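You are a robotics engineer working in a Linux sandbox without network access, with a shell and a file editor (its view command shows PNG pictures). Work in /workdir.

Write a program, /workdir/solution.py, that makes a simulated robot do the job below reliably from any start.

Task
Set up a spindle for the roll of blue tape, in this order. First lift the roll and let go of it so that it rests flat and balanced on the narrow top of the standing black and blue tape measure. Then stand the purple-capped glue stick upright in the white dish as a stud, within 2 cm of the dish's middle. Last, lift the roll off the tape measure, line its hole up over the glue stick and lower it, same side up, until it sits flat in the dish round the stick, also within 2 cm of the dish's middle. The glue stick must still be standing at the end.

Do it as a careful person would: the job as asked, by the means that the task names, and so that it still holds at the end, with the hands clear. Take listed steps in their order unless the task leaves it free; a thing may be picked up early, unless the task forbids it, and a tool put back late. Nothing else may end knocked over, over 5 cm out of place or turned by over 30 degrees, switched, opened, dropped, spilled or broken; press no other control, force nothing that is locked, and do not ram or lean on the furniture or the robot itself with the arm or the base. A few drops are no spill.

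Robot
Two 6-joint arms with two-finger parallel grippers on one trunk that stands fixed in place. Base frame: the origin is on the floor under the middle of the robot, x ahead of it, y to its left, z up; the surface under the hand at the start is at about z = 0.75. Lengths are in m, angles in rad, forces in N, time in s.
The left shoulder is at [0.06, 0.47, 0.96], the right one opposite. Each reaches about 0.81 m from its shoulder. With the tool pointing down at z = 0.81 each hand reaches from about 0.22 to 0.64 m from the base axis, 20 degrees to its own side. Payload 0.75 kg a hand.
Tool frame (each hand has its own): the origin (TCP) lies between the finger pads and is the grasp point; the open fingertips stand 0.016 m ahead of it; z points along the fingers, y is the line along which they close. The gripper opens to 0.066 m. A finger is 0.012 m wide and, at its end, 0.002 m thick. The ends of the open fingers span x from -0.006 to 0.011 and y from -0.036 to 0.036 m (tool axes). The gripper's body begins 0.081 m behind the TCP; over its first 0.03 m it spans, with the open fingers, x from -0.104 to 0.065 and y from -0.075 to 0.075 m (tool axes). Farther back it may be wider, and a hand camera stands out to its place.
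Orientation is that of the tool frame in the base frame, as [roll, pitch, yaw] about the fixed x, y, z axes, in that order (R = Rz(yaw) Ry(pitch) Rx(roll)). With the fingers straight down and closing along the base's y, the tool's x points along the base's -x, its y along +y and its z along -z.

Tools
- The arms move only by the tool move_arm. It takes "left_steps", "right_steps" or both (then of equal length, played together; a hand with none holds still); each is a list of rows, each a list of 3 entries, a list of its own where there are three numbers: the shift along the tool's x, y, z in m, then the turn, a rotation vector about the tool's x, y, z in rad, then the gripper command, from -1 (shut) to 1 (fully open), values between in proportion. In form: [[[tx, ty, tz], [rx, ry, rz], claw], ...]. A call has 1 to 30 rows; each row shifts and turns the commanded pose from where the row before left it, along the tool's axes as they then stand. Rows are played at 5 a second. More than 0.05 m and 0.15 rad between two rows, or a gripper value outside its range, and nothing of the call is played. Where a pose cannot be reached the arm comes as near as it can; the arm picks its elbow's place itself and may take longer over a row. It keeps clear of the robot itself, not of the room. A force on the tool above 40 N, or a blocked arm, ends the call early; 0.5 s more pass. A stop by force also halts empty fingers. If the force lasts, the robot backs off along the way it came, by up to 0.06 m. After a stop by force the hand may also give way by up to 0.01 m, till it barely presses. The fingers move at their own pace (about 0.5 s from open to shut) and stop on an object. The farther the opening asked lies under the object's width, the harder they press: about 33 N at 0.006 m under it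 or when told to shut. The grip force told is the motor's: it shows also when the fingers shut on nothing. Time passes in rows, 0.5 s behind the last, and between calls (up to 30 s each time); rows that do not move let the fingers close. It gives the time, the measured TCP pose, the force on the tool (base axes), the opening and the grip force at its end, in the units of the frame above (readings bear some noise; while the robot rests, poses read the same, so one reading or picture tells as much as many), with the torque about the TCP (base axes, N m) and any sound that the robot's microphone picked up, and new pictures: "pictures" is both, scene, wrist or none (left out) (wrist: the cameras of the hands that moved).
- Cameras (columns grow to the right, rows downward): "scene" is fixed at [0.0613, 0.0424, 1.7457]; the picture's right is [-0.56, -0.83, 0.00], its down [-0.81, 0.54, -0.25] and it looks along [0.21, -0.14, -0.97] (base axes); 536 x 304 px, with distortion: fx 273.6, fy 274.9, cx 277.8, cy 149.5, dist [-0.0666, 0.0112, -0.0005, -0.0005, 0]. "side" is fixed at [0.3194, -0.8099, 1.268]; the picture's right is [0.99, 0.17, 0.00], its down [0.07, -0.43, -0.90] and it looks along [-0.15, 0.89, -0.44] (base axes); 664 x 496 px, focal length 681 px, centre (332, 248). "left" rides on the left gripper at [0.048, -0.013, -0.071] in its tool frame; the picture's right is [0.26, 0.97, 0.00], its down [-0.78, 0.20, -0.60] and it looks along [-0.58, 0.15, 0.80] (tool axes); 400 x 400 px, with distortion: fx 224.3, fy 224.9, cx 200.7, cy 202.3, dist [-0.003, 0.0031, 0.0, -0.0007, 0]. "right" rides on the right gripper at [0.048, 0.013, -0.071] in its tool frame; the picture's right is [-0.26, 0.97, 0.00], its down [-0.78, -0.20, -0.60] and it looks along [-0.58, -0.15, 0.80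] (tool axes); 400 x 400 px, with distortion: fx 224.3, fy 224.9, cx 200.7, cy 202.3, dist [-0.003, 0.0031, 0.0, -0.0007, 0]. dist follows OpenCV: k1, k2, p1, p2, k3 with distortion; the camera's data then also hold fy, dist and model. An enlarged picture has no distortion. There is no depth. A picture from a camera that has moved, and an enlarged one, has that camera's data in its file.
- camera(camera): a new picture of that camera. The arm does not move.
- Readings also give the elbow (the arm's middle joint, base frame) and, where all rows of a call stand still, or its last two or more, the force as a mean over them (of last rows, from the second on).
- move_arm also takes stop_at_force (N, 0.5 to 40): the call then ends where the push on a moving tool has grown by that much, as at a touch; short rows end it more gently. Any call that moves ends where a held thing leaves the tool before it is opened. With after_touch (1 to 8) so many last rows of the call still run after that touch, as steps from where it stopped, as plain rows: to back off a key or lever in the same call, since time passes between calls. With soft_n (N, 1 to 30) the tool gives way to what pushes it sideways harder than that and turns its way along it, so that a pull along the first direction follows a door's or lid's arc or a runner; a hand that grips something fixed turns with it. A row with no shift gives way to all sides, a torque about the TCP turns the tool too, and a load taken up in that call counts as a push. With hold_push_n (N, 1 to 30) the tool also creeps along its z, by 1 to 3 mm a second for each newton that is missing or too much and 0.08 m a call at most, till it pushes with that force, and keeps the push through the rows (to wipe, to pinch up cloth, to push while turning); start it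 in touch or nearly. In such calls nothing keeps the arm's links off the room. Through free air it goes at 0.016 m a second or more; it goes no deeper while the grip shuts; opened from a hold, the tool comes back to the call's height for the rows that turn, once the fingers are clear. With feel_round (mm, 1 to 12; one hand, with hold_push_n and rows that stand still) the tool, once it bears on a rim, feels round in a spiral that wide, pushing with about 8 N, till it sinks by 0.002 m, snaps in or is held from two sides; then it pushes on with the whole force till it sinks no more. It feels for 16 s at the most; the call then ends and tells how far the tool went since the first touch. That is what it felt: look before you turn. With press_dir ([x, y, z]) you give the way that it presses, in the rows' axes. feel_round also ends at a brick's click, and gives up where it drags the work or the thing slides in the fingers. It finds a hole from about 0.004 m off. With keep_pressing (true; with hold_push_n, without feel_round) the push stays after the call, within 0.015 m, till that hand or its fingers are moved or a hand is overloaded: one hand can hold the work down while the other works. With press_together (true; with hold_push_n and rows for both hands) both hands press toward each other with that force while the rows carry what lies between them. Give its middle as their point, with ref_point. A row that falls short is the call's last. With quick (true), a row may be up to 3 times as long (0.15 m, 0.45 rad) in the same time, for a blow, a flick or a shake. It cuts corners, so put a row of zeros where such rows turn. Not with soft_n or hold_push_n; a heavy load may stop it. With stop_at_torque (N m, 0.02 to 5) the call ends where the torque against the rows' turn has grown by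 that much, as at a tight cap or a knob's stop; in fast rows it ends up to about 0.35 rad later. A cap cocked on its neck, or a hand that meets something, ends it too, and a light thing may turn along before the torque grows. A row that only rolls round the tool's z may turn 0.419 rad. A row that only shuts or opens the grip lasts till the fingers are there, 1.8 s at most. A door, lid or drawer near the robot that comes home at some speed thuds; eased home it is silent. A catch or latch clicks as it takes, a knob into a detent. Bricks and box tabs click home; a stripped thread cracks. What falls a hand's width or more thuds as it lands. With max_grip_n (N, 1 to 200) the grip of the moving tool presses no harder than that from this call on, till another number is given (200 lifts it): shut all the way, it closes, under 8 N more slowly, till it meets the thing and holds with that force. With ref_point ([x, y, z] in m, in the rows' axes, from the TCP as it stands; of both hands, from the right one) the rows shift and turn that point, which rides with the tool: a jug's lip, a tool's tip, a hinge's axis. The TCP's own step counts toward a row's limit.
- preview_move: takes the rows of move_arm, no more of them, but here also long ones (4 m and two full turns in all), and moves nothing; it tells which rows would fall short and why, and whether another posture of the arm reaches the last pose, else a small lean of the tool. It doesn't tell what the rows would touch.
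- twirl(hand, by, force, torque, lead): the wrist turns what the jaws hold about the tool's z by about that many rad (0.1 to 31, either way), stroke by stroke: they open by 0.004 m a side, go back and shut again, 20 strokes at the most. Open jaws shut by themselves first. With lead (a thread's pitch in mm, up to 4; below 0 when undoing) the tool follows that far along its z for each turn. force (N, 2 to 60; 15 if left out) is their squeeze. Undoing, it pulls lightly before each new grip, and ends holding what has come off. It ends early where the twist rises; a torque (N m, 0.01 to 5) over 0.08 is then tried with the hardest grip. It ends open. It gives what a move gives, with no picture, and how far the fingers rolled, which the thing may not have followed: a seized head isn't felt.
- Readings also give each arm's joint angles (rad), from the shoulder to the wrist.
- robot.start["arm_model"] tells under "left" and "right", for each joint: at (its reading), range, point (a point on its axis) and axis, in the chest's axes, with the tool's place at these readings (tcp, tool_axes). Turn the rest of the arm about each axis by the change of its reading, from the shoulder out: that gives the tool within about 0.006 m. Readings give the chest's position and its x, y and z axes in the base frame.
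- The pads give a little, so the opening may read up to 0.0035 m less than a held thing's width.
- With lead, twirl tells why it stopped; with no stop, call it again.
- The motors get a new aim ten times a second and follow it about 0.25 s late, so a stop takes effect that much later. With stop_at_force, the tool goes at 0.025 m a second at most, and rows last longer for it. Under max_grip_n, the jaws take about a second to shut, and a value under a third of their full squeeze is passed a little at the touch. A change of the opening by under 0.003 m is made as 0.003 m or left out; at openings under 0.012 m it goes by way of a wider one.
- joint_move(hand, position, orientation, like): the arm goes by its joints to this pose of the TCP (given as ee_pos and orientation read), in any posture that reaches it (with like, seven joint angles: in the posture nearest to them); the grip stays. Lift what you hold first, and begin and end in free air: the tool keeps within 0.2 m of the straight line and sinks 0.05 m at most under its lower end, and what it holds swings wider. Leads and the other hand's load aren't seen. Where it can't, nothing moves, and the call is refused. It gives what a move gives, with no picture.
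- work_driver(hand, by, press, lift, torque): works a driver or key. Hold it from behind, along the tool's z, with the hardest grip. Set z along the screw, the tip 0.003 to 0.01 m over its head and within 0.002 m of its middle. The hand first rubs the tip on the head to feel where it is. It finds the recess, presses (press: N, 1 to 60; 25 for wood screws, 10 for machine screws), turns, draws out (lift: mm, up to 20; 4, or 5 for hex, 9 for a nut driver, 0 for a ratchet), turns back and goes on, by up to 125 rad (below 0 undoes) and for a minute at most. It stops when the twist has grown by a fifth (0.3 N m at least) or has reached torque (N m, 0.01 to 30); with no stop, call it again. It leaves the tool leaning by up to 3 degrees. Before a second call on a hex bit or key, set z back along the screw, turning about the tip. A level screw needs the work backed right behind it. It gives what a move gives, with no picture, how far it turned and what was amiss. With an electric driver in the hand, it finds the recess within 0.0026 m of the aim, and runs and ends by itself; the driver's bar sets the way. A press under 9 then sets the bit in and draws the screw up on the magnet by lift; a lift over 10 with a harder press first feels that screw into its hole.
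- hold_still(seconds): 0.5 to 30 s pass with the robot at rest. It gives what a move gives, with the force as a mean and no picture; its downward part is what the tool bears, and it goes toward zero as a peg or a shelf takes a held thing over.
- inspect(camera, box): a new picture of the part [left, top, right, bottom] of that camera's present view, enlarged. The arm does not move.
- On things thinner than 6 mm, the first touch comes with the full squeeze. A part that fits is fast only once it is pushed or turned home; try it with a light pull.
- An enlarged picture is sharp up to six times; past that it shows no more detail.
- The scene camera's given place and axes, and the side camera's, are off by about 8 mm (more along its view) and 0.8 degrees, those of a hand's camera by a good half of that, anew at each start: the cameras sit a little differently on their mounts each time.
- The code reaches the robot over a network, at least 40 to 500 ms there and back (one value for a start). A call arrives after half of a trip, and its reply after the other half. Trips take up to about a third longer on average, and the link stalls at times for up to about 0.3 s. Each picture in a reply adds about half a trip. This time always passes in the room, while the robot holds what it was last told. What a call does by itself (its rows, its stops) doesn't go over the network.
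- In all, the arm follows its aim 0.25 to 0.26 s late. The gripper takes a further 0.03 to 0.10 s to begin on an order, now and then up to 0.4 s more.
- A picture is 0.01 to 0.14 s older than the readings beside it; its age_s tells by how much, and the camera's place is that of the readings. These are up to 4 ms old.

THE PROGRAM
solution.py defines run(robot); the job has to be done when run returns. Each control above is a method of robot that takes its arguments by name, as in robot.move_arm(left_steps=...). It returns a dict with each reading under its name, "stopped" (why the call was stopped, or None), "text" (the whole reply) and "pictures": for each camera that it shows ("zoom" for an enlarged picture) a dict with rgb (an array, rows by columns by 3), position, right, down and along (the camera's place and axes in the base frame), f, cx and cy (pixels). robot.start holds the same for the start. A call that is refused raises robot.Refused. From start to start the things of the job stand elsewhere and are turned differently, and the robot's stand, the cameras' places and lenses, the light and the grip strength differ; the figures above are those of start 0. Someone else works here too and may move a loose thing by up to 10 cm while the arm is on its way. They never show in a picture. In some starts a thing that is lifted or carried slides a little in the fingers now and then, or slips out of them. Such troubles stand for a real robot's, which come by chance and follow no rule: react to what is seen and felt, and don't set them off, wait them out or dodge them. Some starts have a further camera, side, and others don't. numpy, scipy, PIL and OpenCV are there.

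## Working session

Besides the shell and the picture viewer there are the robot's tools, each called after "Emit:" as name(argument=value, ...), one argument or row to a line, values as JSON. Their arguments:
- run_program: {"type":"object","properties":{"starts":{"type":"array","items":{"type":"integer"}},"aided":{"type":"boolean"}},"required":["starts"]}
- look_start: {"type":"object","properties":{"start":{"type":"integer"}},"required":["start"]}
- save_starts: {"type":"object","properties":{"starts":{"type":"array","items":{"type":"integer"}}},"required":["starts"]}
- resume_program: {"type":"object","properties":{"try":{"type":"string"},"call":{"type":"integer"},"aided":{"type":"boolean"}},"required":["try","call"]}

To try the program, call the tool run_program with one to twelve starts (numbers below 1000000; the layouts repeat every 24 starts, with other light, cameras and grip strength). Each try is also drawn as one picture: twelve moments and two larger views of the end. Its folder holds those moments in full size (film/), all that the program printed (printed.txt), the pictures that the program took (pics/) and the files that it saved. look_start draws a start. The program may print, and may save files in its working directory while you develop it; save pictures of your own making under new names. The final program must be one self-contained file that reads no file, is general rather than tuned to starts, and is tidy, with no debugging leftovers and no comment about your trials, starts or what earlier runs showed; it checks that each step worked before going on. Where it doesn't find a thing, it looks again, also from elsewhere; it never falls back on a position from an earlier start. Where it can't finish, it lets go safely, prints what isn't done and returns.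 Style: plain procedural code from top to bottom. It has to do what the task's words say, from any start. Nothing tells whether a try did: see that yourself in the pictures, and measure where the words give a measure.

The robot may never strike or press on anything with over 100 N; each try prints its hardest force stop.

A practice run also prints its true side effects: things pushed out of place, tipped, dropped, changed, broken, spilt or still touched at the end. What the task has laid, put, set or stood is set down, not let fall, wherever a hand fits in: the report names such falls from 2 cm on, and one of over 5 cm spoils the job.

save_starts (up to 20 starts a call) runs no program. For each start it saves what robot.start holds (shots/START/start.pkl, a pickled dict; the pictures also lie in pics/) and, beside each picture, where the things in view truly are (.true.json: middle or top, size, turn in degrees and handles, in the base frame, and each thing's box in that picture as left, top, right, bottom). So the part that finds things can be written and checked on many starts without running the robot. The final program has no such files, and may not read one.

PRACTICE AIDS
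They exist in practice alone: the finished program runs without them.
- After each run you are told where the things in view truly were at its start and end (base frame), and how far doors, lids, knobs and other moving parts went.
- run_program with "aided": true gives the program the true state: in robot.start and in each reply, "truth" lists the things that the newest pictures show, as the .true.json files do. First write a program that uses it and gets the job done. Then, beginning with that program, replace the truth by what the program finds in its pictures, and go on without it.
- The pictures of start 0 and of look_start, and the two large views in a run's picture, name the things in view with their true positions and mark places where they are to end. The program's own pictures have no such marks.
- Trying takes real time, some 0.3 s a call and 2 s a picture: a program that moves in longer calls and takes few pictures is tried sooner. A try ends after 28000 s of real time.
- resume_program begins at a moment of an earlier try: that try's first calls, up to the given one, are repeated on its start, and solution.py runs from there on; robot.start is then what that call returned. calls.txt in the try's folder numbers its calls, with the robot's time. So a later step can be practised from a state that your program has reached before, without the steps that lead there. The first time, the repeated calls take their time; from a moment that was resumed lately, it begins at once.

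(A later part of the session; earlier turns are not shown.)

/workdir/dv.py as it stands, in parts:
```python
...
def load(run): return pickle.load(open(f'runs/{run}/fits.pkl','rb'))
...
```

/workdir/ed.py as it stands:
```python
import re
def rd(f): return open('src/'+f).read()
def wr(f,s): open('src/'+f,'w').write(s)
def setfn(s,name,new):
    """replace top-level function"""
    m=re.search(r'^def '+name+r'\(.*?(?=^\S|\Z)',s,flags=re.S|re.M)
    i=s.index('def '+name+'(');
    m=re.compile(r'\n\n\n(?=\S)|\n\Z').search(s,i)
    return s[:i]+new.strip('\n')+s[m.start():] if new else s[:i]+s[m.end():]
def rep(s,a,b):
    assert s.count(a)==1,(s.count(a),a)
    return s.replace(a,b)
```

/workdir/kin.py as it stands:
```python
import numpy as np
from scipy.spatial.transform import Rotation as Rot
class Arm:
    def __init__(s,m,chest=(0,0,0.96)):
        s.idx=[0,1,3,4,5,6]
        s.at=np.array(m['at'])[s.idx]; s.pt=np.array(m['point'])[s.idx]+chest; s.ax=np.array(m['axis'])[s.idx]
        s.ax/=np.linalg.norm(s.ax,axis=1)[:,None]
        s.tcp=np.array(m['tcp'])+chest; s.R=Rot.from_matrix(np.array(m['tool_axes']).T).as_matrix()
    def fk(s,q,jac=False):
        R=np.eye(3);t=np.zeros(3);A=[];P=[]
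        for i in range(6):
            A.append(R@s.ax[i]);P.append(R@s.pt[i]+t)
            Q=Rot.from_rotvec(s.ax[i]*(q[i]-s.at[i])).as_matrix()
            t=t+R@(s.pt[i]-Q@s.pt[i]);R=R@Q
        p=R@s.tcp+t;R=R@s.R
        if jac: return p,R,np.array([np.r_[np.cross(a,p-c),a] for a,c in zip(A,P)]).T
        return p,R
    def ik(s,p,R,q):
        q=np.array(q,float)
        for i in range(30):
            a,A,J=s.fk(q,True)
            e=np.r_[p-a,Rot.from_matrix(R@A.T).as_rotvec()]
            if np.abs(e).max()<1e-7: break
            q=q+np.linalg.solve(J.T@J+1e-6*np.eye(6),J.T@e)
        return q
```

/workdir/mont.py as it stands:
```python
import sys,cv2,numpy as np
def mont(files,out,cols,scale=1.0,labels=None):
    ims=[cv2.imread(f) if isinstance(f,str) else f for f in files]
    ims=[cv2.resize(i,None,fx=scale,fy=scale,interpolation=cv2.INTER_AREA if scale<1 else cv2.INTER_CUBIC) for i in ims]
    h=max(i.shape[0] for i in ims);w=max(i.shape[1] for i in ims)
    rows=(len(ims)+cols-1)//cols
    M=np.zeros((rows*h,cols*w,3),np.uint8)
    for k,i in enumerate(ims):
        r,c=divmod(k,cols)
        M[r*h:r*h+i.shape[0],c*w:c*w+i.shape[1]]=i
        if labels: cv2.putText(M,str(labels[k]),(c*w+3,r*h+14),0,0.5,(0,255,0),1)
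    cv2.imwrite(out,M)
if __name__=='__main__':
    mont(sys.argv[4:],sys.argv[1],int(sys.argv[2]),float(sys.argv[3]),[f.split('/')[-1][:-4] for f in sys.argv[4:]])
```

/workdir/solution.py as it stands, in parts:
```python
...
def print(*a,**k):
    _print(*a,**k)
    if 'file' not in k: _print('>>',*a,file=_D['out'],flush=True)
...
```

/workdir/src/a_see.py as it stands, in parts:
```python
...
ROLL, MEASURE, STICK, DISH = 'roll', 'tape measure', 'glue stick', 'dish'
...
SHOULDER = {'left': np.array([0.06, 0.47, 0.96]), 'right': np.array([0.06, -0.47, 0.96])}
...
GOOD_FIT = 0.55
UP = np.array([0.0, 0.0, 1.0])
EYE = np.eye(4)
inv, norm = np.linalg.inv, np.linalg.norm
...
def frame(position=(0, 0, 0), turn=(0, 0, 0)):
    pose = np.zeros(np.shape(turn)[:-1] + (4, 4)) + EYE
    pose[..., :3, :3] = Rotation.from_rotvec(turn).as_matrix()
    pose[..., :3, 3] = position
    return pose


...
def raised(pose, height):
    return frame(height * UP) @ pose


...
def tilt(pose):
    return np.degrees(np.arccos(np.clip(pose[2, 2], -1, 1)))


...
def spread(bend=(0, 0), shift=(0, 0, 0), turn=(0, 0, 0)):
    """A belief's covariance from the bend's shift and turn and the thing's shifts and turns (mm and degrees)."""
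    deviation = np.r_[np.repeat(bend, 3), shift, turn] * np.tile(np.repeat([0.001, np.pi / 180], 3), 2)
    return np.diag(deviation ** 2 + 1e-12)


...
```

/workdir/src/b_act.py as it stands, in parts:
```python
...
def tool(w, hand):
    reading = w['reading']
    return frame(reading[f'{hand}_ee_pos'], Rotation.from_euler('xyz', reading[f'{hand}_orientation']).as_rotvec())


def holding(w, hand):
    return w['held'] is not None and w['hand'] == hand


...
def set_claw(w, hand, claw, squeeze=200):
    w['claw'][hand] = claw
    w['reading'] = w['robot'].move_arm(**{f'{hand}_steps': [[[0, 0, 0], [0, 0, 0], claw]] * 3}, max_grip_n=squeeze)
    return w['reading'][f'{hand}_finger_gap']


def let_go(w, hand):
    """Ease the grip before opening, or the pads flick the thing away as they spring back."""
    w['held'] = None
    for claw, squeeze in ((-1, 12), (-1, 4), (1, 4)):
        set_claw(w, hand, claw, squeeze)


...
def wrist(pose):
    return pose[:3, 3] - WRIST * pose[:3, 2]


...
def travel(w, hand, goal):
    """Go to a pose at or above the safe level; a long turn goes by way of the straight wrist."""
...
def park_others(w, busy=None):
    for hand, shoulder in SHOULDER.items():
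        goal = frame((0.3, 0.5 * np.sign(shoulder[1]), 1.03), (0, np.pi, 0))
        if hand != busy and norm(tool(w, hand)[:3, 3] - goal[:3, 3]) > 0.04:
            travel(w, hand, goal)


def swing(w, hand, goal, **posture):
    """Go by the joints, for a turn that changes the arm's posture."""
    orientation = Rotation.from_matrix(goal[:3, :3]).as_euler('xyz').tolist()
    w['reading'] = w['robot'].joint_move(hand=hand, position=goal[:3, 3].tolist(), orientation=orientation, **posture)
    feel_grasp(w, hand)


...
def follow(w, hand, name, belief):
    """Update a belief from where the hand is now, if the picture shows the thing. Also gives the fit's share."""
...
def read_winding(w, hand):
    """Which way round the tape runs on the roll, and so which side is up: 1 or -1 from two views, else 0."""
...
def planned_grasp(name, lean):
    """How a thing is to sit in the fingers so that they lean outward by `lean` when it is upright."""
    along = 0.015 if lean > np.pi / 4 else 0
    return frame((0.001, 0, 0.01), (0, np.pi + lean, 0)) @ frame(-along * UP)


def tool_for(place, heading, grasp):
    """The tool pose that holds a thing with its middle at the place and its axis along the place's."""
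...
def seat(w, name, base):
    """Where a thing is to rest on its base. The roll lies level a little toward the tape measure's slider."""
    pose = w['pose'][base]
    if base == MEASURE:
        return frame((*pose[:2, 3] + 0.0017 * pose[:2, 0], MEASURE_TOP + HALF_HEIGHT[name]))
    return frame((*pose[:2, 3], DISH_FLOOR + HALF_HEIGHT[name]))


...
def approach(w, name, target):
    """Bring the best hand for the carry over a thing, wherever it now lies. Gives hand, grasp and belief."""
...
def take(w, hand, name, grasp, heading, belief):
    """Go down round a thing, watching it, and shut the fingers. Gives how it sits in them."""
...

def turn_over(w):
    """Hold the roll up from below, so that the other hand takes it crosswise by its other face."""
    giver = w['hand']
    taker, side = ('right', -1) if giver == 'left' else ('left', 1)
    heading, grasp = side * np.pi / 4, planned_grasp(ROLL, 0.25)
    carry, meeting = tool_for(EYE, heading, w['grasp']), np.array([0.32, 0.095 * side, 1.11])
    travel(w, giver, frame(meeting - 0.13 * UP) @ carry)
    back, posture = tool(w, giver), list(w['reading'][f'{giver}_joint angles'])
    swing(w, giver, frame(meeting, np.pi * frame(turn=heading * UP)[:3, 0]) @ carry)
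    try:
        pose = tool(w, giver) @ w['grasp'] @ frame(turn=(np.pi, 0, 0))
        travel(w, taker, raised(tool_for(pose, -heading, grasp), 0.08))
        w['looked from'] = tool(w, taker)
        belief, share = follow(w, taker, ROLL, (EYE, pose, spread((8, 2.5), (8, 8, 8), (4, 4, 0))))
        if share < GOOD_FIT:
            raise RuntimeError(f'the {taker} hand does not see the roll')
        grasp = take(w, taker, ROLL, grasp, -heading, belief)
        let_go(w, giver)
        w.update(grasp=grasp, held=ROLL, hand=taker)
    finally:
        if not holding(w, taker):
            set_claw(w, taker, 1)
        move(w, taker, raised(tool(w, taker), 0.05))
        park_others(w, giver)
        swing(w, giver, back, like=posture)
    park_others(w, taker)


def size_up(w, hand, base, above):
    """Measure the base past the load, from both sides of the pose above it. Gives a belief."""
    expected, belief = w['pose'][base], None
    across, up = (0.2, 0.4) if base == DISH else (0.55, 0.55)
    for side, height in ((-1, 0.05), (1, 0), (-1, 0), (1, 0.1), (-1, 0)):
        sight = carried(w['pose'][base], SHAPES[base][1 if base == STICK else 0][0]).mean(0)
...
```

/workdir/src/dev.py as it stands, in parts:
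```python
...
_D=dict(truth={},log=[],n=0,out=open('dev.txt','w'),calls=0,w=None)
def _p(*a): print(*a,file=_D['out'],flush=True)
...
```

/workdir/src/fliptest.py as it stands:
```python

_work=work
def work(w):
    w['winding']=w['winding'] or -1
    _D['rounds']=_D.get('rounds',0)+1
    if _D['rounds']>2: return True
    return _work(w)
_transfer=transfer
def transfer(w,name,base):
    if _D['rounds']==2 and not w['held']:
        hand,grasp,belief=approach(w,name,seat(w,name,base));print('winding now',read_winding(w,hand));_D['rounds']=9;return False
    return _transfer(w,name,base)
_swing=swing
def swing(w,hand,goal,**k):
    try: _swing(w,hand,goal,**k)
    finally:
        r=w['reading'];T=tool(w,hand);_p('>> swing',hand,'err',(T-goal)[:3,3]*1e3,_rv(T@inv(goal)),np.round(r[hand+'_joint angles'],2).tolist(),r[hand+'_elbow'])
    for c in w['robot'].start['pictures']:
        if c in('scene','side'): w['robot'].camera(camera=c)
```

Emit:
run_program(
  starts=[12],
  aided=true,
)

```text
start 12: the program ran to its end; ended at 146 s after 121 calls; force stops 0; side effects: none; picture: runs/029_start12/film.png
truly, at the start (base frame, m): insulating tape middle [0.435, -0.182, 0.759], turned 16.0 degrees; tape measure middle [0.449, 0.126, 0.783], turned -108.0 degrees; glue stick middle [0.4, -0.43, 0.798], turned 155.0 degrees; trinket dish middle [0.455, -0.299, 0.762], turned -176.0 degrees; spool of fishing line middle [0.415, -0.569, 0.76], turned -90.0 degrees; scale hook middle [0.581, -0.033, 0.757], turned to -0.1 degrees (shut -100.0, open 100.0); scale ring middle [0.607, -0.034, 0.764], turned to 15.1 degrees (shut -100.0, open 100.0)
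truly, at the end (base frame, m): insulating tape middle [0.306, 0.0, 0.759], turned 11.0 degrees; tape measure middle [0.449, 0.126, 0.783], turned -108.0 degrees; glue stick middle [0.4, -0.43, 0.798], turned 155.0 degrees; trinket dish middle [0.455, -0.299, 0.762], turned -176.0 degrees; scale hook middle [0.581, -0.033, 0.757], turned to -0.1 degrees (shut -100.0, open 100.0); scale ring middle [0.607, -0.034, 0.764], turned to 15.1 degrees (shut -100.0, open 100.0); battery lid middle [0.65, -0.034, 0.778], turned to -0.0 degrees (shut 0.0, open 120.0); laptop charger middle [0.325, 0.79, 0.8], turned -90.0 degrees; scale power button middle [0.699, -0.017, 0.78], slid to -0.0 (shut 0.0, open 0.002); scale zero button middle [0.698, -0.035, 0.78], slid to -0.0 (shut 0.0, open 0.002); scale unit button middle [0.698, -0.052, 0.78], slid to -0.0 (shut 0.0, open 0.002); fish scale middle [0.705, -0.035, 0.764], turned -91.0 degrees; shad lure middle [0.684, 0.181, 0.757], turned -99.0 degrees
truly, parts that move: scale hook turns from -100 (shut) to 100 (open) degrees: -0.1 at the start, -0.1 to -0.1 on the way, -0.1 at the end; scale ring turns from -100 (shut) to 100 (open) degrees: 15.1 at the start, 15.1 to 15.1 on the way, 15.1 at the end; battery lid turns from 0 (shut) to 120 (open) degrees: -0 at the start, -0 to -0 on the way, -0 at the end; scale unit button slides from 0 (shut) to 2 (open) mm: -0 at the start, -0 to -0 on the way, -0 at the end; scale zero button slides from 0 (shut) to 2 (open) mm: -0 at the start, -0 to -0 on the way, -0 at the end; scale power button slides from 0 (shut) to 2 (open) mm: -0 at the start, -0 to -0 on the way, -0 at the end; load stem slides from -1 (shut) to 6 (open) mm: -0 at the start, -0 to -0 on the way, -0 at the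 end; link pack lid turns from 0 (shut) to 170 (open) degrees: -0 at the start, -0 to -0 on the way, -0 at the end
Setback: it found no way there; nothing moved.
The spindle is set up.
calls 121 fits 35 cpu 5
```

```bash
cd /workdir && awk '/lean 25/{f=1} f' runs/029_start12/dev.txt | grep -v " rise \| lower " | cut -c1-230 | head -60
```

```text
>> roll by right cost 1.65 lean 25
c32 t40 travel r at [ 439.1 -186.8  895.7] err [ 0.2 -5.5  1.7] rot [ 0.1 -0.  -0.2] gap 65.9 F [17.5 -3.7 -3. ]
  fit16 c34 search roll q=0.99 pose [ 439.8 -181.   759.5] tilt 0.0 rel [ 48.6   3.2 122.4] d [ 2.8  0.8 -5. ] bend [1.6 0.  4.7] [0.9 1.8 0.2] T[34] [ 435. -182.  759.] tilt 0 yaw 16.0
c35 t42 sink r at [ 439.4 -180.4  892.4] err [ 3.5  2.8 16.7] rot [-0.4 -2.2  0.4] gap 65.9 F [3.2 0.5 6.9]
c36 t43 sink r at [ 437.7 -184.   872.5] err [-0.   0.9  0.1] rot [ 0.2 -0.4  0. ] gap 65.9 F [ 2.7 -0.3  6.2]
c37 t45 sink r at [ 438.9 -185.6  853.5] err [-0.  -1.1  1. ] rot [ 0.1  0.1 -0.1] gap 65.9 F [2.9 0.4 6. ]
c38 t46 sink r at [ 438.7 -185.9  833.8] err [-0.4 -1.2  0.3] rot [ 0.1 -0.  -0.4] gap 65.9 F [ 4.3 -1.6  6.7]
c39 t47 sink r at [ 437.7 -185.2  829.4] err [-0.7 -0.  -0.5] rot [-0.2  0.2  0. ] gap 65.9 F [ 2.7 -0.4  6.4]
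  fit17 c40 follow roll q=0.93 pose [ 439.6 -181.2  759.5] tilt 0.1 rel [25.6 -0.6 60.1] d [ 1.5 -1.1 -0.2] bend [0.1 0.8 4.9] [0.7 2.  0.5] T[40] [ 435. -182.  759.] tilt 0 yaw 16.0
c41 t49 sink r at [ 437.  -184.1  808.9] err [ 0.4  2.7 -0.5] rot [0.  0.1 0.8] gap 65.9 F [5.  0.  5.7]
  fit18 c42 follow roll q=0.93 pose [ 440.  -180.8  759.5] tilt 0.2 rel [18.1 -1.9 41.3] d [ 0.3 -0.3 -0.1] bend [-0.6  0.8  5.1] [0.6 1.9 0.7] T[42] [ 435. -182.  759.] tilt 0 yaw 16.0
c43 t51 line_up short -0.2 r at [ 438.1 -186.6  807.2] err [-0.1  0.3 33.9] rot [0.3 0.1 0.6] gap 65.9 F [1.7 0.2 5.5]
  fit19 c50 check_grasp roll q=0.84 pose [ 1.7 -0.1  9.7] tilt 154.4 rel [ 1.7 -0.1  9.7] d [ 1.4  0.3 -0. ] bend [-0. -0.  0.] [-0. -0.  0.] T[50] [ 434. -182.  760.] tilt 0 yaw 16.0
  fit20 c71 check_grasp roll q=0.89 pose [1.6 0.  9.8] tilt 154.6 rel [1.6 0.  9.8] d [-0.1  0.1  0.1] bend [ 0. -0. -0.] [-0.  0.  0.] T[71] [ 436. -185.  875.] tilt 1 yaw 16.0
c72 t86 travel r at [ 322.    91.5 1006.1] err [ 0.3 -4.1 16.6] rot [-1.5 -1.2  0. ] gap 60.5 F [-28.2  -2.3  -8.7]
>> swing right err [  4.   -1.7 -94.4] [126.5 126.5   2.6] [1.19, 0.69, 0.0, 0.78, -0.19, 1.24, 0.42] [0.1478, -0.2501, 1.154]
>> Setback: it found no way there; nothing moved.
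c74 t92 travel r at [ 294.1 -495.9 1024.4] err [-6.4  3.3 -5.6] rot [ 1.2  0.8 -0.3] gap 60.5 F [-5.2  0.8 -9.3]
  fit21 c76 search dish q=0.99 pose [ 462.6 -296.5  760.7] tilt 0.0 rel [-129.4  198.2  931.6] d [-0.8  0.   4.6] bend [ 0.  -1.3 -4.2] [ 0. -0.  0.] T[76] [ 455. -299.  762.] tilt 0 yaw -176.0
  fit22 c76 search dish q=0.99 pose [ 462.5 -296.3  760.7] tilt 0.0 rel [-129.4  198.1  931.6] d [-25.   14.4   0.2] bend [ 0.2 -1.3 -4.2] [ 0. -0.  0.] T[76] [ 455. -299.  762.] tilt 0 yaw -176.0
  fit23 c76 search dish q=0.98 pose [ 462.7 -296.6  760.7] tilt 0.0 rel [-129.4  198.1  931.6] d [ 14.1 -26.9  12.7] bend [-0.1 -1.1 -4.2] [ 0. -0.  0.] T[76] [ 455. -299.  762.] tilt 0 yaw -176.0
  fit24 c77 search glue stick q=0.96 pose [ 406.3 -427.6  798.5] tilt 0.0 rel [-270.   162.1  897.2] d [ 1.2 -1.3 -0.8] bend [-0.   0.3  1.1] [ 0.  0. -0.] T[77] [ 400. -430.  798.] tilt 0 yaw 155.0
  fit25 c77 search glue stick q=0.94 pose [ 406.3 -427.6  798.5] tilt 0.0 rel [-269.9  162.   897.1] d [15.   4.4 -2.7] bend [-0.1  0.4  1.3] [ 0.  0. -0.] T[77] [ 400. -430.  798.] tilt 0 yaw 155.0
  fit26 c77 search glue stick q=0.96 pose [ 406.3 -427.5  798.5] tilt 0.0 rel [-270.   162.1  897.2] d [-13.2  -9.9   1.8] bend [0.1 0.4 1.1] [ 0.  0. -0.] T[77] [ 400. -430.  798.] tilt 0 yaw 155.0
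  fit27 c78 search tape measure q=0.88 pose [463.4 128.3 784.7] tilt 0.1 rel [284.1  95.  925.5] d [-2.3 -0.2 -7.5] bend [0.  2.1 6.9] [ 0. -0.  0.] T[78] [449. 126. 783.] tilt 1 yaw -108.0
  fit28 c78 search tape measure q=0.24 pose [444.6 129.  784.7] tilt 0.0 rel [280.5  79.5 938.1] d [-1.1  3.9 -0.9] bend [ 0.  -0.1 -0.2] [ 0. -0. -0.] T[78] [449. 126. 783.] tilt 1 yaw -108.0
  fit29 c78 search tape measure q=0.23 pose [435.7 118.9 784.7] tilt 0.0 rel [268.7  73.5 940.1] d [3.  0.2 0.4] bend [-0.  -0.1 -0.4] [ 0.  0. -0.] T[78] [449. 126. 783.] tilt 1 yaw -108.0
c79 t100 travel r at [311.4 -14.8 889. ] err [-6.8 -7.1 -6. ] rot [-1.   1.2 -0.5] gap 60.5 F [-15.2  -0.9   1. ]
c80 t101 sink r at [310.4  -3.1 871.9] err [ 3.1 -0.7  2.9] rot [-0.2 -0.1  0.1] gap 60.5 F [-8.2  0.   3.2]
c81 t102 sink r at [309.6  -0.5 855. ] err [5.  1.2 3.1] rot [-0.  -0.6 -0.1] gap 60.5 F [ 4.2 -0.2  5.7]
c82 t104 sink r at [306.8  -5.5 835.5] err [-0.7  1.3  0.5] rot [-0.  -0.1  0.1] gap 60.5 F [ 5.7 -0.9  6.5]
c83 t105 sink r at [307.   -5.1 825.3] err [-0.3  1.3 -0. ] rot [ 0.  -0.1  0.3] gap 60.5 F [3.7 0.9 5.5]
  fit30 c84 check_grasp roll q=0.87 pose [ 1.7 -0.   9.8] tilt 154.6 rel [ 1.7 -0.   9.8] d [ 0.1 -0.  -0. ] bend [-0.  0.  0.] [-0. -0.  0.] T[84] [306.  -4. 812.] tilt 1 yaw 10.0
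c85 t107 sink r at [308.4  -6.  810.7] err [-0.5 -0.3  0.4] rot [ 0.1  0.2 -0. ] gap 60.5 F [4.5 1.1 5.7]
  fit31 c86 check_grasp roll q=0.88 pose [ 1.7 -0.   9.8] tilt 154.6 rel [ 1.7 -0.   9.8] d [ 0.  0. -0.] bend [-0. -0.  0.] [-0. -0.  0.] T[86] [307.  -4. 796.] tilt 1 yaw 10.0
c87 t109 sink r at [308.5  -6.4 796.2] err [-0.8 -0.6 -1.1] rot [ 0.2  0.4 -0.2] gap 60.5 F [-0.4  0.9  5.4]
  fit32 c88 check_grasp roll q=0.89 pose [1.7 0.  9.8] tilt 154.6 rel [1.7 0.  9.8] d [0. 0. 0.] bend [-0. -0. -0.] [ 0. -0. -0.] T[88] [307.  -4. 782.] tilt 1 yaw 10.0
c89 t110 sink r at [309.3  -3.9 788.8] err [ 1.7 -0.1  1.4] rot [ 0.1 -0.6  0.3] gap 60.5 F [5.5 0.1 4.8]
  fit33 c90 check_grasp roll q=0.88 pose [1.8 0.  9.8] tilt 154.6 rel [1.8 0.  9.8] d [0. 0. 0.] bend [-0. -0. -0.] [ 0.  0. -0.] T[90] [308.  -2. 775.] tilt 1 yaw 11.0
c97 t118 put short -3.9 r at [309.3  -3.3 773.4] err [2.3 0.2 0. ] rot [-0.  -0.7 -0.1] gap 60.5 F [-4.1 -1.5  5.2]
>> touch True at 0.0
  fit34 c121 confirm roll q=1.00 pose [306.4   3.7 759.7] tilt 0.9 rel [ 55.2   2.3 111.2] d [ 0.8  5.  -0.4] bend [-0.6  0.6  5.2] [0.6 1.9 0.7] T[121] [306.   0. 759.] tilt 0 yaw 11.0
>> roll put on None: off [-3.6  3.7  0.2] mm, tilt 0.9
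>> The spindle is set up.
```

```bash
cd /workdir && cat > src/probe3.py <<'EOF'

np.set_printoptions(precision=2, suppress=True, linewidth=200)
def run(robot):
    w = dict(robot=robot, reading=robot.start, claw=dict(left=1,right=1), bend={}, pose={}, held=None, friction=[6.0], done=0)
    f=open('probe.txt','w')
    def P(*a): print(*a,file=f,flush=True)
    park_others(w)
    giver,side='right',1
    heading=side*np.pi/4
    carry, meeting = tool_for(EYE, heading, planned_grasp(ROLL,np.radians(25))), np.array([0.32, 0.095 * side, 1.11])
    travel(w, giver, frame(meeting - 0.13 * UP) @ carry)
    offer=frame(meeting, np.pi * frame(turn=heading * UP)[:3, 0]) @ carry
    def prev(goal):
        now=tool(w,giver);d=inv(now)@goal
        r=robot.preview_move(right_steps=[[d[:3,3].tolist(),Rotation.from_matrix(d[:3,:3]).as_rotvec().tolist(),1]]);P('  preview',r['text'][:400])
    def go(tag,goal,**k):
        prev(goal)
        try:
            swing(w,giver,goal,**k);T=tool(w,giver);P(tag,'OK',(T-goal)[:3,3]*1e3,np.degrees(w['reading'][giver+'_joint angles']).round());return True
        except robot.Refused as e: P(tag,'refused',e)
    if go('direct',offer): return
    if go('like',offer,like=[1.18,.98,0,1.1,-.16,-1.67,-2.8]): return
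    if go('like2',offer,like=[1.18,.98,0,1.1,.16,-1.67,2.8]): return
    def at(lean,roll,pos):
        return frame(pos,heading*UP)@frame(turn=(0,np.pi-np.radians(lean),0))@frame(turn=np.radians(roll)*UP)
    P('offer check',np.abs(at(155,180,offer[:3,3])-offer).max())
    for lean,roll,dz in((60,-90,-.08),(100,-150,-.05),(120,-170,-.03),(135,-180,-.02),(145,-180,-.01),(155,-180,0)):
        go(f'{lean} {roll}',at(lean,roll,offer[:3,3]+dz*UP+(.085-.2*np.sin(np.radians(lean)))*-.6*frame(turn=heading*UP)[:3,0]))
    robot.camera(camera='scene')
EOF
cat src/a_see.py src/b_act.py src/probe3.py > solution.py
```

```text
(no output)
```

Emit:
run_program(
  starts=[12],
  aided=true,
)

```text
start 12: the program ran to its end; ended at 20 s after 22 calls; force stops 0; side effects: none; picture: runs/030_start12/film.png
truly, at the start (base frame, m): insulating tape middle [0.435, -0.182, 0.759], turned 16.0 degrees; tape measure middle [0.449, 0.126, 0.783], turned -108.0 degrees; glue stick middle [0.4, -0.43, 0.798], turned 155.0 degrees; trinket dish middle [0.455, -0.299, 0.762], turned -176.0 degrees; spool of fishing line middle [0.415, -0.569, 0.76], turned -90.0 degrees; scale hook middle [0.581, -0.033, 0.757], turned to -0.1 degrees (shut -100.0, open 100.0); scale ring middle [0.607, -0.034, 0.764], turned to 15.1 degrees (shut -100.0, open 100.0)
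truly, at the end (base frame, m): insulating tape middle [0.435, -0.182, 0.759], turned 16.0 degrees; tape measure middle [0.449, 0.126, 0.783], turned -108.0 degrees; glue stick middle [0.4, -0.43, 0.798], turned 155.0 degrees; trinket dish middle [0.455, -0.299, 0.762], turned -176.0 degrees; scale hook middle [0.581, -0.033, 0.757], turned to -0.1 degrees (shut -100.0, open 100.0); laptop charger middle [0.325, 0.79, 0.8], turned -90.0 degrees; scale ring middle [0.607, -0.034, 0.764], turned to 15.1 degrees (shut -100.0, open 100.0); battery lid middle [0.65, -0.034, 0.778], turned to -0.0 degrees (shut 0.0, open 120.0); shad lure middle [0.684, 0.181, 0.757], turned -99.0 degrees; scale power button middle [0.699, -0.017, 0.78], slid to -0.0 (shut 0.0, open 0.002); scale zero button middle [0.698, -0.035, 0.78], slid to -0.0 (shut 0.0, open 0.002); small link pack middle [0.717, 0.116, 0.754], turned -77.0 degrees; scale unit button middle [0.698, -0.052, 0.78], slid to -0.0 (shut 0.0, open 0.002); fish scale middle [0.705, -0.035, 0.764], turned -91.0 degrees
truly, parts that move: scale hook turns from -100 (shut) to 100 (open) degrees: -0.1 at the start, -0.1 to -0.1 on the way, -0.1 at the end; scale ring turns from -100 (shut) to 100 (open) degrees: 15.1 at the start, 15.1 to 15.1 on the way, 15.1 at the end; battery lid turns from 0 (shut) to 120 (open) degrees: -0 at the start, -0 to -0 on the way, -0 at the end; scale power button slides from 0 (shut) to 2 (open) mm: -0 at the start, -0 to -0 on the way, -0 at the end; scale zero button slides from 0 (shut) to 2 (open) mm: -0 at the start, -0 to -0 on the way, -0 at the end; scale unit button slides from 0 (shut) to 2 (open) mm: -0 at the start, -0 to -0 on the way, -0 at the end
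```

```bash
cd /workdir && cat runs/030_start12/probe.txt
```

```text
  preview right hand would fall short: row 1 (row 1: the arm is stretched; short by 0.098 m and 2.775 rad; another posture of the arm reaches the last pose)
direct refused it found no way there; nothing moved
  preview right hand would fall short: row 1 (row 1: the arm is stretched; short by 0.098 m and 2.775 rad; another posture of the arm reaches the last pose)
like refused it found no way there; nothing moved
  preview right hand would fall short: row 1 (row 1: the arm is stretched; short by 0.098 m and 2.775 rad; another posture of the arm reaches the last pose)
like2 refused it found no way there; nothing moved
offer check 2.220446049250313e-16
  preview every row is in reach
60 -90 OK [  2.63   0.83 -34.51] [ 70.  36.   0.  68. -47.  30. -34.]
  preview every row is in reach
100 -150 refused it found no way there; nothing moved
  preview every row is in reach
120 -170 refused it found no way there; nothing moved
  preview every row is in reach
135 -180 refused it found no way there; nothing moved
  preview every row is in reach
145 -180 refused it found no way there; nothing moved
  preview every row is in reach
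155 -180 refused it found no way there; nothing moved
```

```bash
cd /workdir && python3 - <<'EOF'
exec(open('ed.py').read())
s=rd('b_act.py')
s=setfn(s,'swing','')
s=setfn(s,'turn_over','''
def turn_over(w):
    """Roll the forearm and hold the roll up from below, so that the other hand takes it crosswise by its other face."""
    giver = w['hand']
    taker, side = ('right', -1) if giver == 'left' else ('left', 1)
    heading, grasp = side * np.radians(35), planned_grasp(ROLL, 0.25)
    across, axis = heading - side * np.pi / 2, side * frame(turn=heading * UP)[:3, 0]
    way = [frame((0.32, 0.085 * side, 0.98 + 0.13 * share), share * np.pi * axis) @ tool_for(EYE, heading, w['grasp'])
           for share in (0, 1 / 3, 2 / 3, 1)]
    travel(w, giver, way[0])
    try:
        for pose in way[1:] + way[-1:]:
            move(w, giver, pose)
        pose = tool(w, giver) @ w['grasp'] @ frame(turn=(np.pi, 0, 0))
        if tilt(pose) > 8:
            raise RuntimeError(f'the {giver} hand does not turn the roll over')
        travel(w, taker, raised(tool_for(pose, across, grasp), 0.08))
        w['looked from'] = tool(w, taker)
        belief, share = follow(w, taker, ROLL, (EYE, pose, spread((8, 2.5), (8, 8, 8), (4, 4, 0))))
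        if share < GOOD_FIT:
            raise RuntimeError(f'the {taker} hand does not see the roll')
        grasp = take(w, taker, ROLL, grasp, across, belief)
        let_go(w, giver)
        w.update(grasp=grasp, held=ROLL, hand=taker)
    finally:
        if not holding(w, taker):
            set_claw(w, taker, 1)
        move(w, taker, raised(tool(w, taker), 0.05))
        park_others(w, giver)
        for pose in way[-2::-1]:
            move(w, giver, pose)
    park_others(w, taker)
''')
wr('b_act.py',s)
t=rd('fliptest.py');t=t[:t.index('_swing=swing')]+'''_move2=move
def move(w,hand,goal,*a,**k):
    r=_move2(w,hand,goal,*a,**k)
    if _sys._getframe(1).f_code.co_name=='turn_over':
        _p('>> joints',hand,np.degrees(w['reading'][hand+'_joint angles']).round(),w['reading']['text'][:100] if 'short' in w['reading']['text'] else '')
        w['robot'].camera(camera='side' if 'side' in w['robot'].start['pictures'] else 'scene')
    return r
'''
wr('fliptest.py',t)
EOF
cat src/a_see.py src/b_act.py src/dev.py src/fliptest.py > solution.py
cat > t10.py <<'EOF'
import pickle
exec(open('src/a_see.py').read());exec(open('src/b_act.py').read())
from kin import Arm
np.set_printoptions(precision=2,suppress=True,linewidth=200)
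s=pickle.load(open('shots/0/start.pkl','rb'))
for hand,side in(('left',-1),('right',1)):
 A=Arm(s['arm_model'][hand])
 for sg in(1,-1):
  heading=side*np.radians(35);axis=sg*side*frame(turn=heading*UP)[:3,0];q=[1.19,.69,.78,0,1.24,0]
  print(hand,sg)
  for i,sh in enumerate(np.linspace(0,1,25)):
    P=frame((0.32, 0.085 * side, 0.98 + 0.13 * sh), sh * np.pi * axis) @ tool_for(EYE, heading, planned_grasp(ROLL,np.radians(25)))
    d=norm(wrist(P)-SHOULDER[hand])
    if d<.604: q=A.ik(P[:3,3],P[:3,:3],q)
    if i%4==0: print('  ',np.degrees(q).round(),wrist(P),round(d,3))
EOF
python3 t10.py
```

```text
left 1
   [ 70.  40.  46. -14.  73.  36.] [ 0.25 -0.03  1.17] 0.578
   [60. 28. 68. 18. 49. 25.] [0.3  0.04 1.17] 0.533
   [ 53.  25.  83.  69.  42. -10.] [0.34 0.1  1.12] 0.491
   [ 50.  29.  91. 112.  56. -36.] [0.36 0.12 1.04] 0.466
   [ 53.  38.  91. 141.  78. -43.] [0.34 0.1  0.97] 0.465
   [ 60.  48.  83. 167.  94. -37.] [0.3  0.04 0.92] 0.492
   [ 70.  56.  65. 194. 100. -29.] [ 0.25 -0.03  0.92] 0.54
left -1
   [ 70.  40.  46. -14.  73.  36.] [ 0.25 -0.03  1.17] 0.578
   [ 72.  46.  35. -20.  83.  34.] [ 0.19 -0.11  1.17] 0.633
   [ 72.  46.  35. -20.  83.  34.] [ 0.15 -0.17  1.12] 0.666
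   [ 72.  46.  35. -20.  83.  34.] [ 0.14 -0.19  1.04] 0.671
   [ 72.  46.  35. -20.  83.  34.] [ 0.15 -0.17  0.97] 0.647
   [ -6404.    461.    -31.  17140.  -2085. -11926.] [ 0.19 -0.11  0.92] 0.599
   [ -6410.    470.    -43.  17119.  -2112. -11925.] [ 0.25 -0.03  0.92] 0.54
right 1
   [ 70.  40.  46. -14.  73.  36.] [0.25 0.03 1.17] 0.578
   [60. 28. 68. 18. 49. 25.] [ 0.3  -0.04  1.17] 0.533
   [ 53.  25.  83.  69.  42. -10.] [ 0.34 -0.1   1.12] 0.491
   [ 50.  29.  91. 112.  56. -36.] [ 0.36 -0.12  1.04] 0.466
   [ 53.  38.  91. 141.  78. -43.] [ 0.34 -0.1   0.97] 0.465
   [ 60.  48.  83. 167.  94. -37.] [ 0.3  -0.04  0.92] 0.492
   [ 70.  56.  65. 194. 100. -29.] [0.25 0.03 0.92] 0.54
right -1
   [ 70.  40.  46. -14.  73.  36.] [0.25 0.03 1.17] 0.578
   [ 72.  46.  35. -20.  83.  34.] [0.19 0.11 1.17] 0.633
   [ 72.  46.  35. -20.  83.  34.] [0.15 0.17 1.12] 0.666
   [ 72.  46.  35. -20.  83.  34.] [0.14 0.19 1.04] 0.671
   [ 72.  46.  35. -20.  83.  34.] [0.15 0.17 0.97] 0.647
   [ 16298.   1516.  -3645.   1456. -11495.    830.] [0.19 0.11 0.92] 0.599
   [ 16270.   1550.  -3643.   1459. -11568.    855.] [0.25 0.03 0.92] 0.54
```

```bash
cd /workdir && python3 - <<'EOF'
exec(open('ed.py').read())
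s=rd('b_act.py')
i=s.index("    heading, grasp = side * np.radians(35)");j=s.index("    travel(w, giver, way[0])")
s=s[:i]+'''    heading, across, grasp = side * np.radians(35), -side * np.radians(55), planned_grasp(ROLL, 0.25)
    way = []
    for share in np.linspace(0, 1, 5):
        pose = frame(turn=-side * share * np.pi * frame(turn=heading * UP)[:3, 0]) @ tool_for(EYE, heading, w['grasp'])
        way.append(frame((0.25, 0.03 * side, 1.15 - 0.22 * share) - wrist(pose)) @ pose)
'''+s[j:]
wr('b_act.py',s)
EOF
cat src/a_see.py src/b_act.py src/dev.py src/fliptest.py > solution.py
```

```text
(no output)
```

Emit:
run_program(
  starts=[12],
  aided=true,
)

```text
start 12: the program ran to its end; ended at 89 s after 76 calls; force stops 0; side effects: none; picture: runs/031_start12/film.png
truly, at the start (base frame, m): insulating tape middle [0.435, -0.182, 0.759], turned 16.0 degrees; tape measure middle [0.449, 0.126, 0.783], turned -108.0 degrees; glue stick middle [0.4, -0.43, 0.798], turned 155.0 degrees; trinket dish middle [0.455, -0.299, 0.762], turned -176.0 degrees; spool of fishing line middle [0.415, -0.569, 0.76], turned -90.0 degrees; scale hook middle [0.581, -0.033, 0.757], turned to -0.1 degrees (shut -100.0, open 100.0); scale ring middle [0.607, -0.034, 0.764], turned to 15.1 degrees (shut -100.0, open 100.0)
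truly, at the end (base frame, m): insulating tape middle [0.358, -0.214, 0.759], turned 14.0 degrees; tape measure middle [0.449, 0.126, 0.783], turned -108.0 degrees; glue stick middle [0.4, -0.43, 0.798], turned 155.0 degrees; trinket dish middle [0.455, -0.299, 0.762], turned -176.0 degrees; spool of fishing line middle [0.415, -0.569, 0.76], turned -90.0 degrees; scale hook middle [0.581, -0.033, 0.757], turned to -0.1 degrees (shut -100.0, open 100.0); scale ring middle [0.607, -0.034, 0.764], turned to 15.1 degrees (shut -100.0, open 100.0)
truly, parts that move: scale hook turns from -100 (shut) to 100 (open) degrees: -0.1 at the start, -0.1 to -0.1 on the way, -0.1 at the end; scale ring turns from -100 (shut) to 100 (open) degrees: 15.1 at the start, 15.1 to 15.1 on the way, 15.1 at the end; battery lid turns from 0 (shut) to 120 (open) degrees: -0 at the start, -0 to -0 on the way, -0 at the end; scale unit button slides from 0 (shut) to 2 (open) mm: -0 at the start, -0 to -0 on the way, -0 at the end; scale zero button slides from 0 (shut) to 2 (open) mm: -0 at the start, -0 to -0 on the way, -0 at the end; scale power button slides from 0 (shut) to 2 (open) mm: -0 at the start, -0 to -0 on the way, -0 at the end; link pack lid turns from 0 (shut) to 170 (open) degrees: -0 at the start, -0 to -0 on the way, -0 at the end; load stem slides from -1 (shut) to 6 (open) mm: -0 at the start, -0 to -0 on the way, -0 at the end
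Setback: the roll is not where it was.
winding now 1
The spindle is set up.
calls 76 fits 31 cpu 5
```

```bash
cd /workdir && awk '/lean 25/{f=1} f' runs/031_start12/dev.txt | awk '/turn_over/{f=1} f' | grep -v " rise \| lower \|search" | cut -c1-230 | head -50; ls runs/031_start12/pics | grep -v "zoom\|json"
```

```text
000_left.png
000_right.png
000_scene.png
000_side.png
```

```bash
cd /workdir && python3 - <<'EOF'
exec(open('ed.py').read())
t=rd('fliptest.py');t=t[t.index('_move2=move'):]
wr('fliptest.py','''
_work=work
def work(w):
    w['winding']=w['winding'] or -1
    _D['rounds']=_D.get('rounds',0)+1
    if _D['rounds']>5: return True
    return _work(w)
_transfer=transfer
def transfer(w,name,base):
    if w['overturned'] and not w['held'] and _D.get('turned'):
        hand,grasp,belief=approach(w,name,seat(w,name,base));print('winding now',read_winding(w,hand));_D['rounds']=9;return False
    return _transfer(w,name,base)
_turn=turn_over
def turn_over(w):
    _D['turned']=True;_turn(w)
'''+t)
EOF
cat src/a_see.py src/b_act.py src/dev.py src/fliptest.py > solution.py
```

```text
(no output)
```

Emit:
run_program(
  starts=[12],
  aided=true,
)

```text
start 12: the program ran to its end; ended at 282 s after 229 calls; force stops 0; side effects: insulating tape tipped; picture: runs/032_start12/film.png
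truly, at the start (base frame, m): insulating tape middle [0.435, -0.182, 0.759], turned 16.0 degrees; tape measure middle [0.449, 0.126, 0.783], turned -108.0 degrees; glue stick middle [0.4, -0.43, 0.798], turned 155.0 degrees; trinket dish middle [0.455, -0.299, 0.762], turned -176.0 degrees; spool of fishing line middle [0.415, -0.569, 0.76], turned -90.0 degrees; scale hook middle [0.581, -0.033, 0.757], turned to -0.1 degrees (shut -100.0, open 100.0); scale ring middle [0.607, -0.034, 0.764], turned to 15.1 degrees (shut -100.0, open 100.0)
truly, at the end (base frame, m): insulating tape middle [0.306, 0.011, 0.759], turned 44.0 degrees; tape measure middle [0.449, 0.126, 0.783], turned -108.0 degrees; glue stick middle [0.4, -0.43, 0.798], turned 155.0 degrees; trinket dish middle [0.455, -0.299, 0.762], turned -176.0 degrees; spool of fishing line middle [0.415, -0.569, 0.76], turned -90.0 degrees; scale hook middle [0.581, -0.033, 0.757], turned to -0.1 degrees (shut -100.0, open 100.0); scale ring middle [0.607, -0.034, 0.764], turned to 15.1 degrees (shut -100.0, open 100.0); battery lid middle [0.65, -0.034, 0.778], turned to -0.0 degrees (shut 0.0, open 120.0); shad lure middle [0.684, 0.181, 0.757], turned -99.0 degrees; scale power button middle [0.699, -0.017, 0.78], slid to -0.0 (shut 0.0, open 0.002); scale zero button middle [0.698, -0.035, 0.78], slid to -0.0 (shut 0.0, open 0.002); scale unit button middle [0.698, -0.052, 0.78], slid to -0.0 (shut 0.0, open 0.002); small link pack middle [0.717, 0.116, 0.754], turned -77.0 degrees; fish scale middle [0.705, -0.035, 0.764], turned -91.0 degrees; link pack lid middle [0.753, 0.121, 0.76], turned to -0.0 degrees (shut 0.0, open 170.0)
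truly, parts that move: scale hook turns from -100 (shut) to 100 (open) degrees: -0.1 at the start, -0.1 to -0.1 on the way, -0.1 at the end; scale ring turns from -100 (shut) to 100 (open) degrees: 15.1 at the start, 15.1 to 15.1 on the way, 15.1 at the end; battery lid turns from 0 (shut) to 120 (open) degrees: -0 at the start, -0 to -0 on the way, -0 at the end; scale unit button slides from 0 (shut) to 2 (open) mm: -0 at the start, -0 to -0 on the way, -0 at the end; scale zero button slides from 0 (shut) to 2 (open) mm: -0 at the start, -0 to -0 on the way, -0 at the end; scale power button slides from 0 (shut) to 2 (open) mm: -0 at the start, -0 to -0 on the way, -0 at the end; link pack lid turns from 0 (shut) to 170 (open) degrees: -0 at the start, -0 to -0 on the way, -0 at the end; load stem slides from -1 (shut) to 6 (open) mm: -0 at the start, -0 to -0 on the way, -0 at the end
Setback: the roll is not where it was.
winding now -1
The spindle is set up.
calls 229 fits 58 cpu 9
```

```bash
cd /workdir && awk '/turn_over/{f=1} f' runs/032_start12/dev.txt | grep -v " rise \| lower \|search" | cut -c1-230 | head -50; ls runs/032_start12/pics | grep -v "zoom\|json"
```

```text
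000_left.png
000_right.png
000_scene.png
000_side.png
141_side.png
143_side.png
146_side.png
148_side.png
150_side.png
172_side.png
175_side.png
178_side.png
180_side.png
182_side.png
```

```bash
cd /workdir && awk '/turn_over/{f=1} f' runs/032_start12/dev.txt | grep -v " rise \|search" | cut -c1-215 | head -42; cd runs/032_start12; python3 ../../mont.py ../../v/a.png 3 0.7 pics/141_side.png pics/146_side.png pics/150_side.png pics/172_side.png $(grep -m1 -A30 turn_over dev.txt | grep -o "fit[0-9]* c[0-9]* follow" | head -3 | sed 's/fit\([0-9]*\).*/d0\1.jpg/')
```

```text
(no output)
```

```bash
cd /workdir && grep -n ">> joints" runs/032_start12/dev.txt | head -1; awk '/>> joints/{f=1} f' runs/032_start12/dev.txt | grep -v " rise \|search" | cut -c1-215 | head -42
```

```text
120:>> joints right [ 70.  41.   0.  58. -49.  83.  32.] 
>> joints right [ 70.  41.   0.  58. -49.  83.  32.] 
c119 t142 move r at [ 423.6  -69.2 1033.3] err [-0.2 -0.  -2.5] rot [0.  0.6 0.1] gap 59.8 F [5.  2.7 3.2]
>> joints right [ 69.  44.   0.  65. -86.  98.  19.] 
c121 t145 move r at [ 396.9  -29.6 1105.6] err [-0.1 -2.4 -4.2] rot [-0.2  0.4  0.2] gap 59.8 F [6.7 2.6 2. ]
>> joints right [  69.   48.    0.   68. -126.  106.   -2.] 
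c123 t148 move r at [ 321.8   74.4 1114.9] err [-1.4  0.1  4.2] rot [-0.4 -0.7 -0.3] gap 59.8 F [3.1 1.8 3.8]
>> joints right [  69.   54.    0.   67. -165.  101.  -29.] 
c125 t149 move r at [ 322.5   76.3 1112.5] err [0.6 0.3 1.8] rot [-0.6  0.1 -0.1] gap 59.8 F [3.  0.4 2.9]
>> joints right [  69.   54.    0.   67. -165.  100.  -29.] 
c127 t154 move l at [ 313.6   91.7 1208.7] err [ 1.1 -1.4 -2.6] rot [0.4 0.6 0.3] gap 65.9 F [-21.2  -0.  -20.8]
  fit37 c128 follow roll q=0.86 pose [ 317.9   74.8 1123.6] tilt 2.9 rel [  6.5 -15.   85.1] d [  1.1 -15.1  -5.2] bend [-0.9  7.2  2.6] [-0.5  0.5 -0. ] T[128] [ 312.   83. 1122.] tilt 178 yaw 57.0
c129 t156 move l at [ 313.6   66.5 1177.6] err [  7.9  -0.4 -13.9] rot [ 0.3  1.7 -0.4] gap 65.9 F [32.3  0.6 21.6]
  fit38 c130 follow roll q=0.83 pose [ 317.6   75.9 1123.1] tilt 2.1 rel [20.1 -1.5 49.4] d [ 1.4 -0.4  0.5] bend [-2.4  7.7  2.7] [-0.4  1.9  0.7] T[130] [ 313.   83. 1121.] tilt 178 yaw 57.0
c131 t158 move l at [ 307.1   74.5 1169.3] err [-0.1 -1.3  0.6] rot [ 0.1 -0.2 -0.3] gap 65.9 F [26.2 -0.6 18.5]
  fit39 c132 follow roll q=0.85 pose [ 317.6   74.8 1122.1] tilt 1.9 rel [ 9.6 -0.1 43. ] d [ 0.5 -0.2  0.2] bend [-3.6  7.4  3.8] [-0.3  2.   0.5] T[132] [ 313.   83. 1121.] tilt 178 yaw 57.0
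c133 t159 move l at [ 307.3   76.  1167.2] err [-0.8  0.2 -0.6] rot [-0.1 -0.1 -0. ] gap 65.9 F [26.4 -1.1 17.6]
c134 t161 move l at [ 307.9   75.4 1157. ] err [0.6 0.2 1.8] rot [ 0.   0.1 -0. ] gap 65.9 F [26.6 -0.3 16.3]
c135 t162 move l at [ 307.5   75.9 1144.9] err [-0.6 -0.  -0.1] rot [-0.  -0.  -0.1] gap 65.9 F [25.5  0.3 15.2]
c136 t163 move l at [ 307.7   75.4 1140.7] err [ 0.4 -0.1 -0.7] rot [-0.  0. -0.] gap 65.9 F [24.8 -0.9 14.3]
c137 t164 move l at [ 307.8   75.7 1136.9] err [-0.2  0.2 -0.3] rot [0. 0. 0.] gap 65.9 F [24.6 -1.2 13.8]
c138 t165 move l at [ 307.9   75.5 1135.3] err [0.2 0.  0.4] rot [-0.  0.  0.] gap 65.9 F [24.6 -1.1 13.2]
c139 t166 move l at [ 307.9   75.6 1134.9] err [-0.1  0.1  0.5] rot [ 0. -0. -0.] gap 65.9 F [23.8 -0.9 12.7]
c144 t173 move l at [ 302.9   83.8 1196.3] err [-8.7 -0.8 11.6] rot [-0.  -1.6  0.2] gap 60.3 F [-21.6   1.4 -20. ]
>> joints left [ 59.  14.   0.  46.  -3. 101.   3.] 
c146 t178 move l at [ 302.8  496.2 1031.8] err [ 2.3 -4.1  1.8] rot [-0.9 -0.5 -0.3] gap 60.3 F [ 0.7 -0.5  7.3]
c147 t181 move r at [ 394.2  -23.4 1093.8] err [  3.2   3.5 -16. ] rot [-0.7  1.4  0. ] gap 65.9 F [20.2  7.3 -7.7]
>> joints right [  69.   50.    0.   67. -126.  107.   -3.] 
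c149 t184 move r at [ 423.2  -68.4 1036.7] err [0.1 0.8 0.9] rot [-0.1  0.5 -0.2] gap 65.9 F [23.4 10.  -3.3]
>> joints right [ 69.  44.   0.  64. -86.  98.  18.] 
c151 t187 move r at [392.  -23.  964.6] err [ 0.4 -0.1  0.4] rot [-0.  -0.3  0.3] gap 65.9 F [26.7  8.7  0.8]
>> joints right [ 69.  40.   0.  61. -50.  82.  32.] 
c153 t190 move r at [317.6  80.2 964.4] err [-2.1 -0.9 -4.9] rot [-0.3  0.7  0.2] gap 65.9 F [10.9  2.3 -3.3]
>> joints right [ 69.  39.   0.  53. -14.  67.  37.] 
c155 t196 move r at [ 296.2 -499.7 1020.5] err [-3.8 -0.2 -9.5] rot [ 3.9  0.1 -0.1] gap 65.9 F [-9.7  0.6 -9. ]
c156 t201 move l at [301.4   7.2 892.7] err [-4.4  2.7 -3.3] rot [0.3 0.8 0.5] gap 59.2 F [-20.6   0.9  -1.5]
c157 t202 move l at [302.3  -1.3 875.3] err [ 3.6 -0.4  2.6] rot [ 0.1  0.  -0.5] gap 59.2 F [-4.8  0.3  4.2]
c158 t204 move l at [300.8  -0.5 857.3] err [ 2.2 -1.4  2. ] rot [-0.1 -0.6 -0.4] gap 59.2 F [ 4.8 -0.2  6.8]
c159 t205 move l at [299.8   1.5 837.2] err [-0.  -1.4 -0.1] rot [-0.1 -0.1 -0.1] gap 59.2 F [ 5.3 -0.2  5.5]
c160 t206 move l at [300.8   2.6 824. ] err [-0.6  0.  -0.6] rot [-0.1  0.4  0.1] gap 59.2 F [1.7 0.2 5.1]
  fit40 c161 check_grasp roll q=0.95 pose [ 0.5  0.1 12.2] tilt 166.1 rel [ 0.5  0.1 12.2] d [-0.5  0.5  1.7] bend [ 0. -0. -0.] [0. 0. 0.] T[161] [306.  10. 808.] tilt 180 yaw 46.0
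c162 t208 move l at [302.3   2.6 811.5] err [0.9 1.9 0.4] rot [ 0.1 -0.2  0. ] gap 59.2 F [5.7 0.6 5.6]
  fit41 c163 check_grasp roll q=0.96 pose [ 0.5  0.1 12.2] tilt 166.1 rel [ 0.5  0.1 12.2] d [-0.   0.   0.1] bend [ 0. -0. -0.] [ 0.  0. -0.] T[163] [308.  11. 796.] tilt 180 yaw 46.0
```

```bash
cd /workdir/runs/032_start12; python3 ../../mont.py ../../v/a.png 3 0.75 pics/141_side.png pics/150_side.png pics/172_side.png d037.jpg d038.jpg d039.jpg
```

```text
(no output)
```

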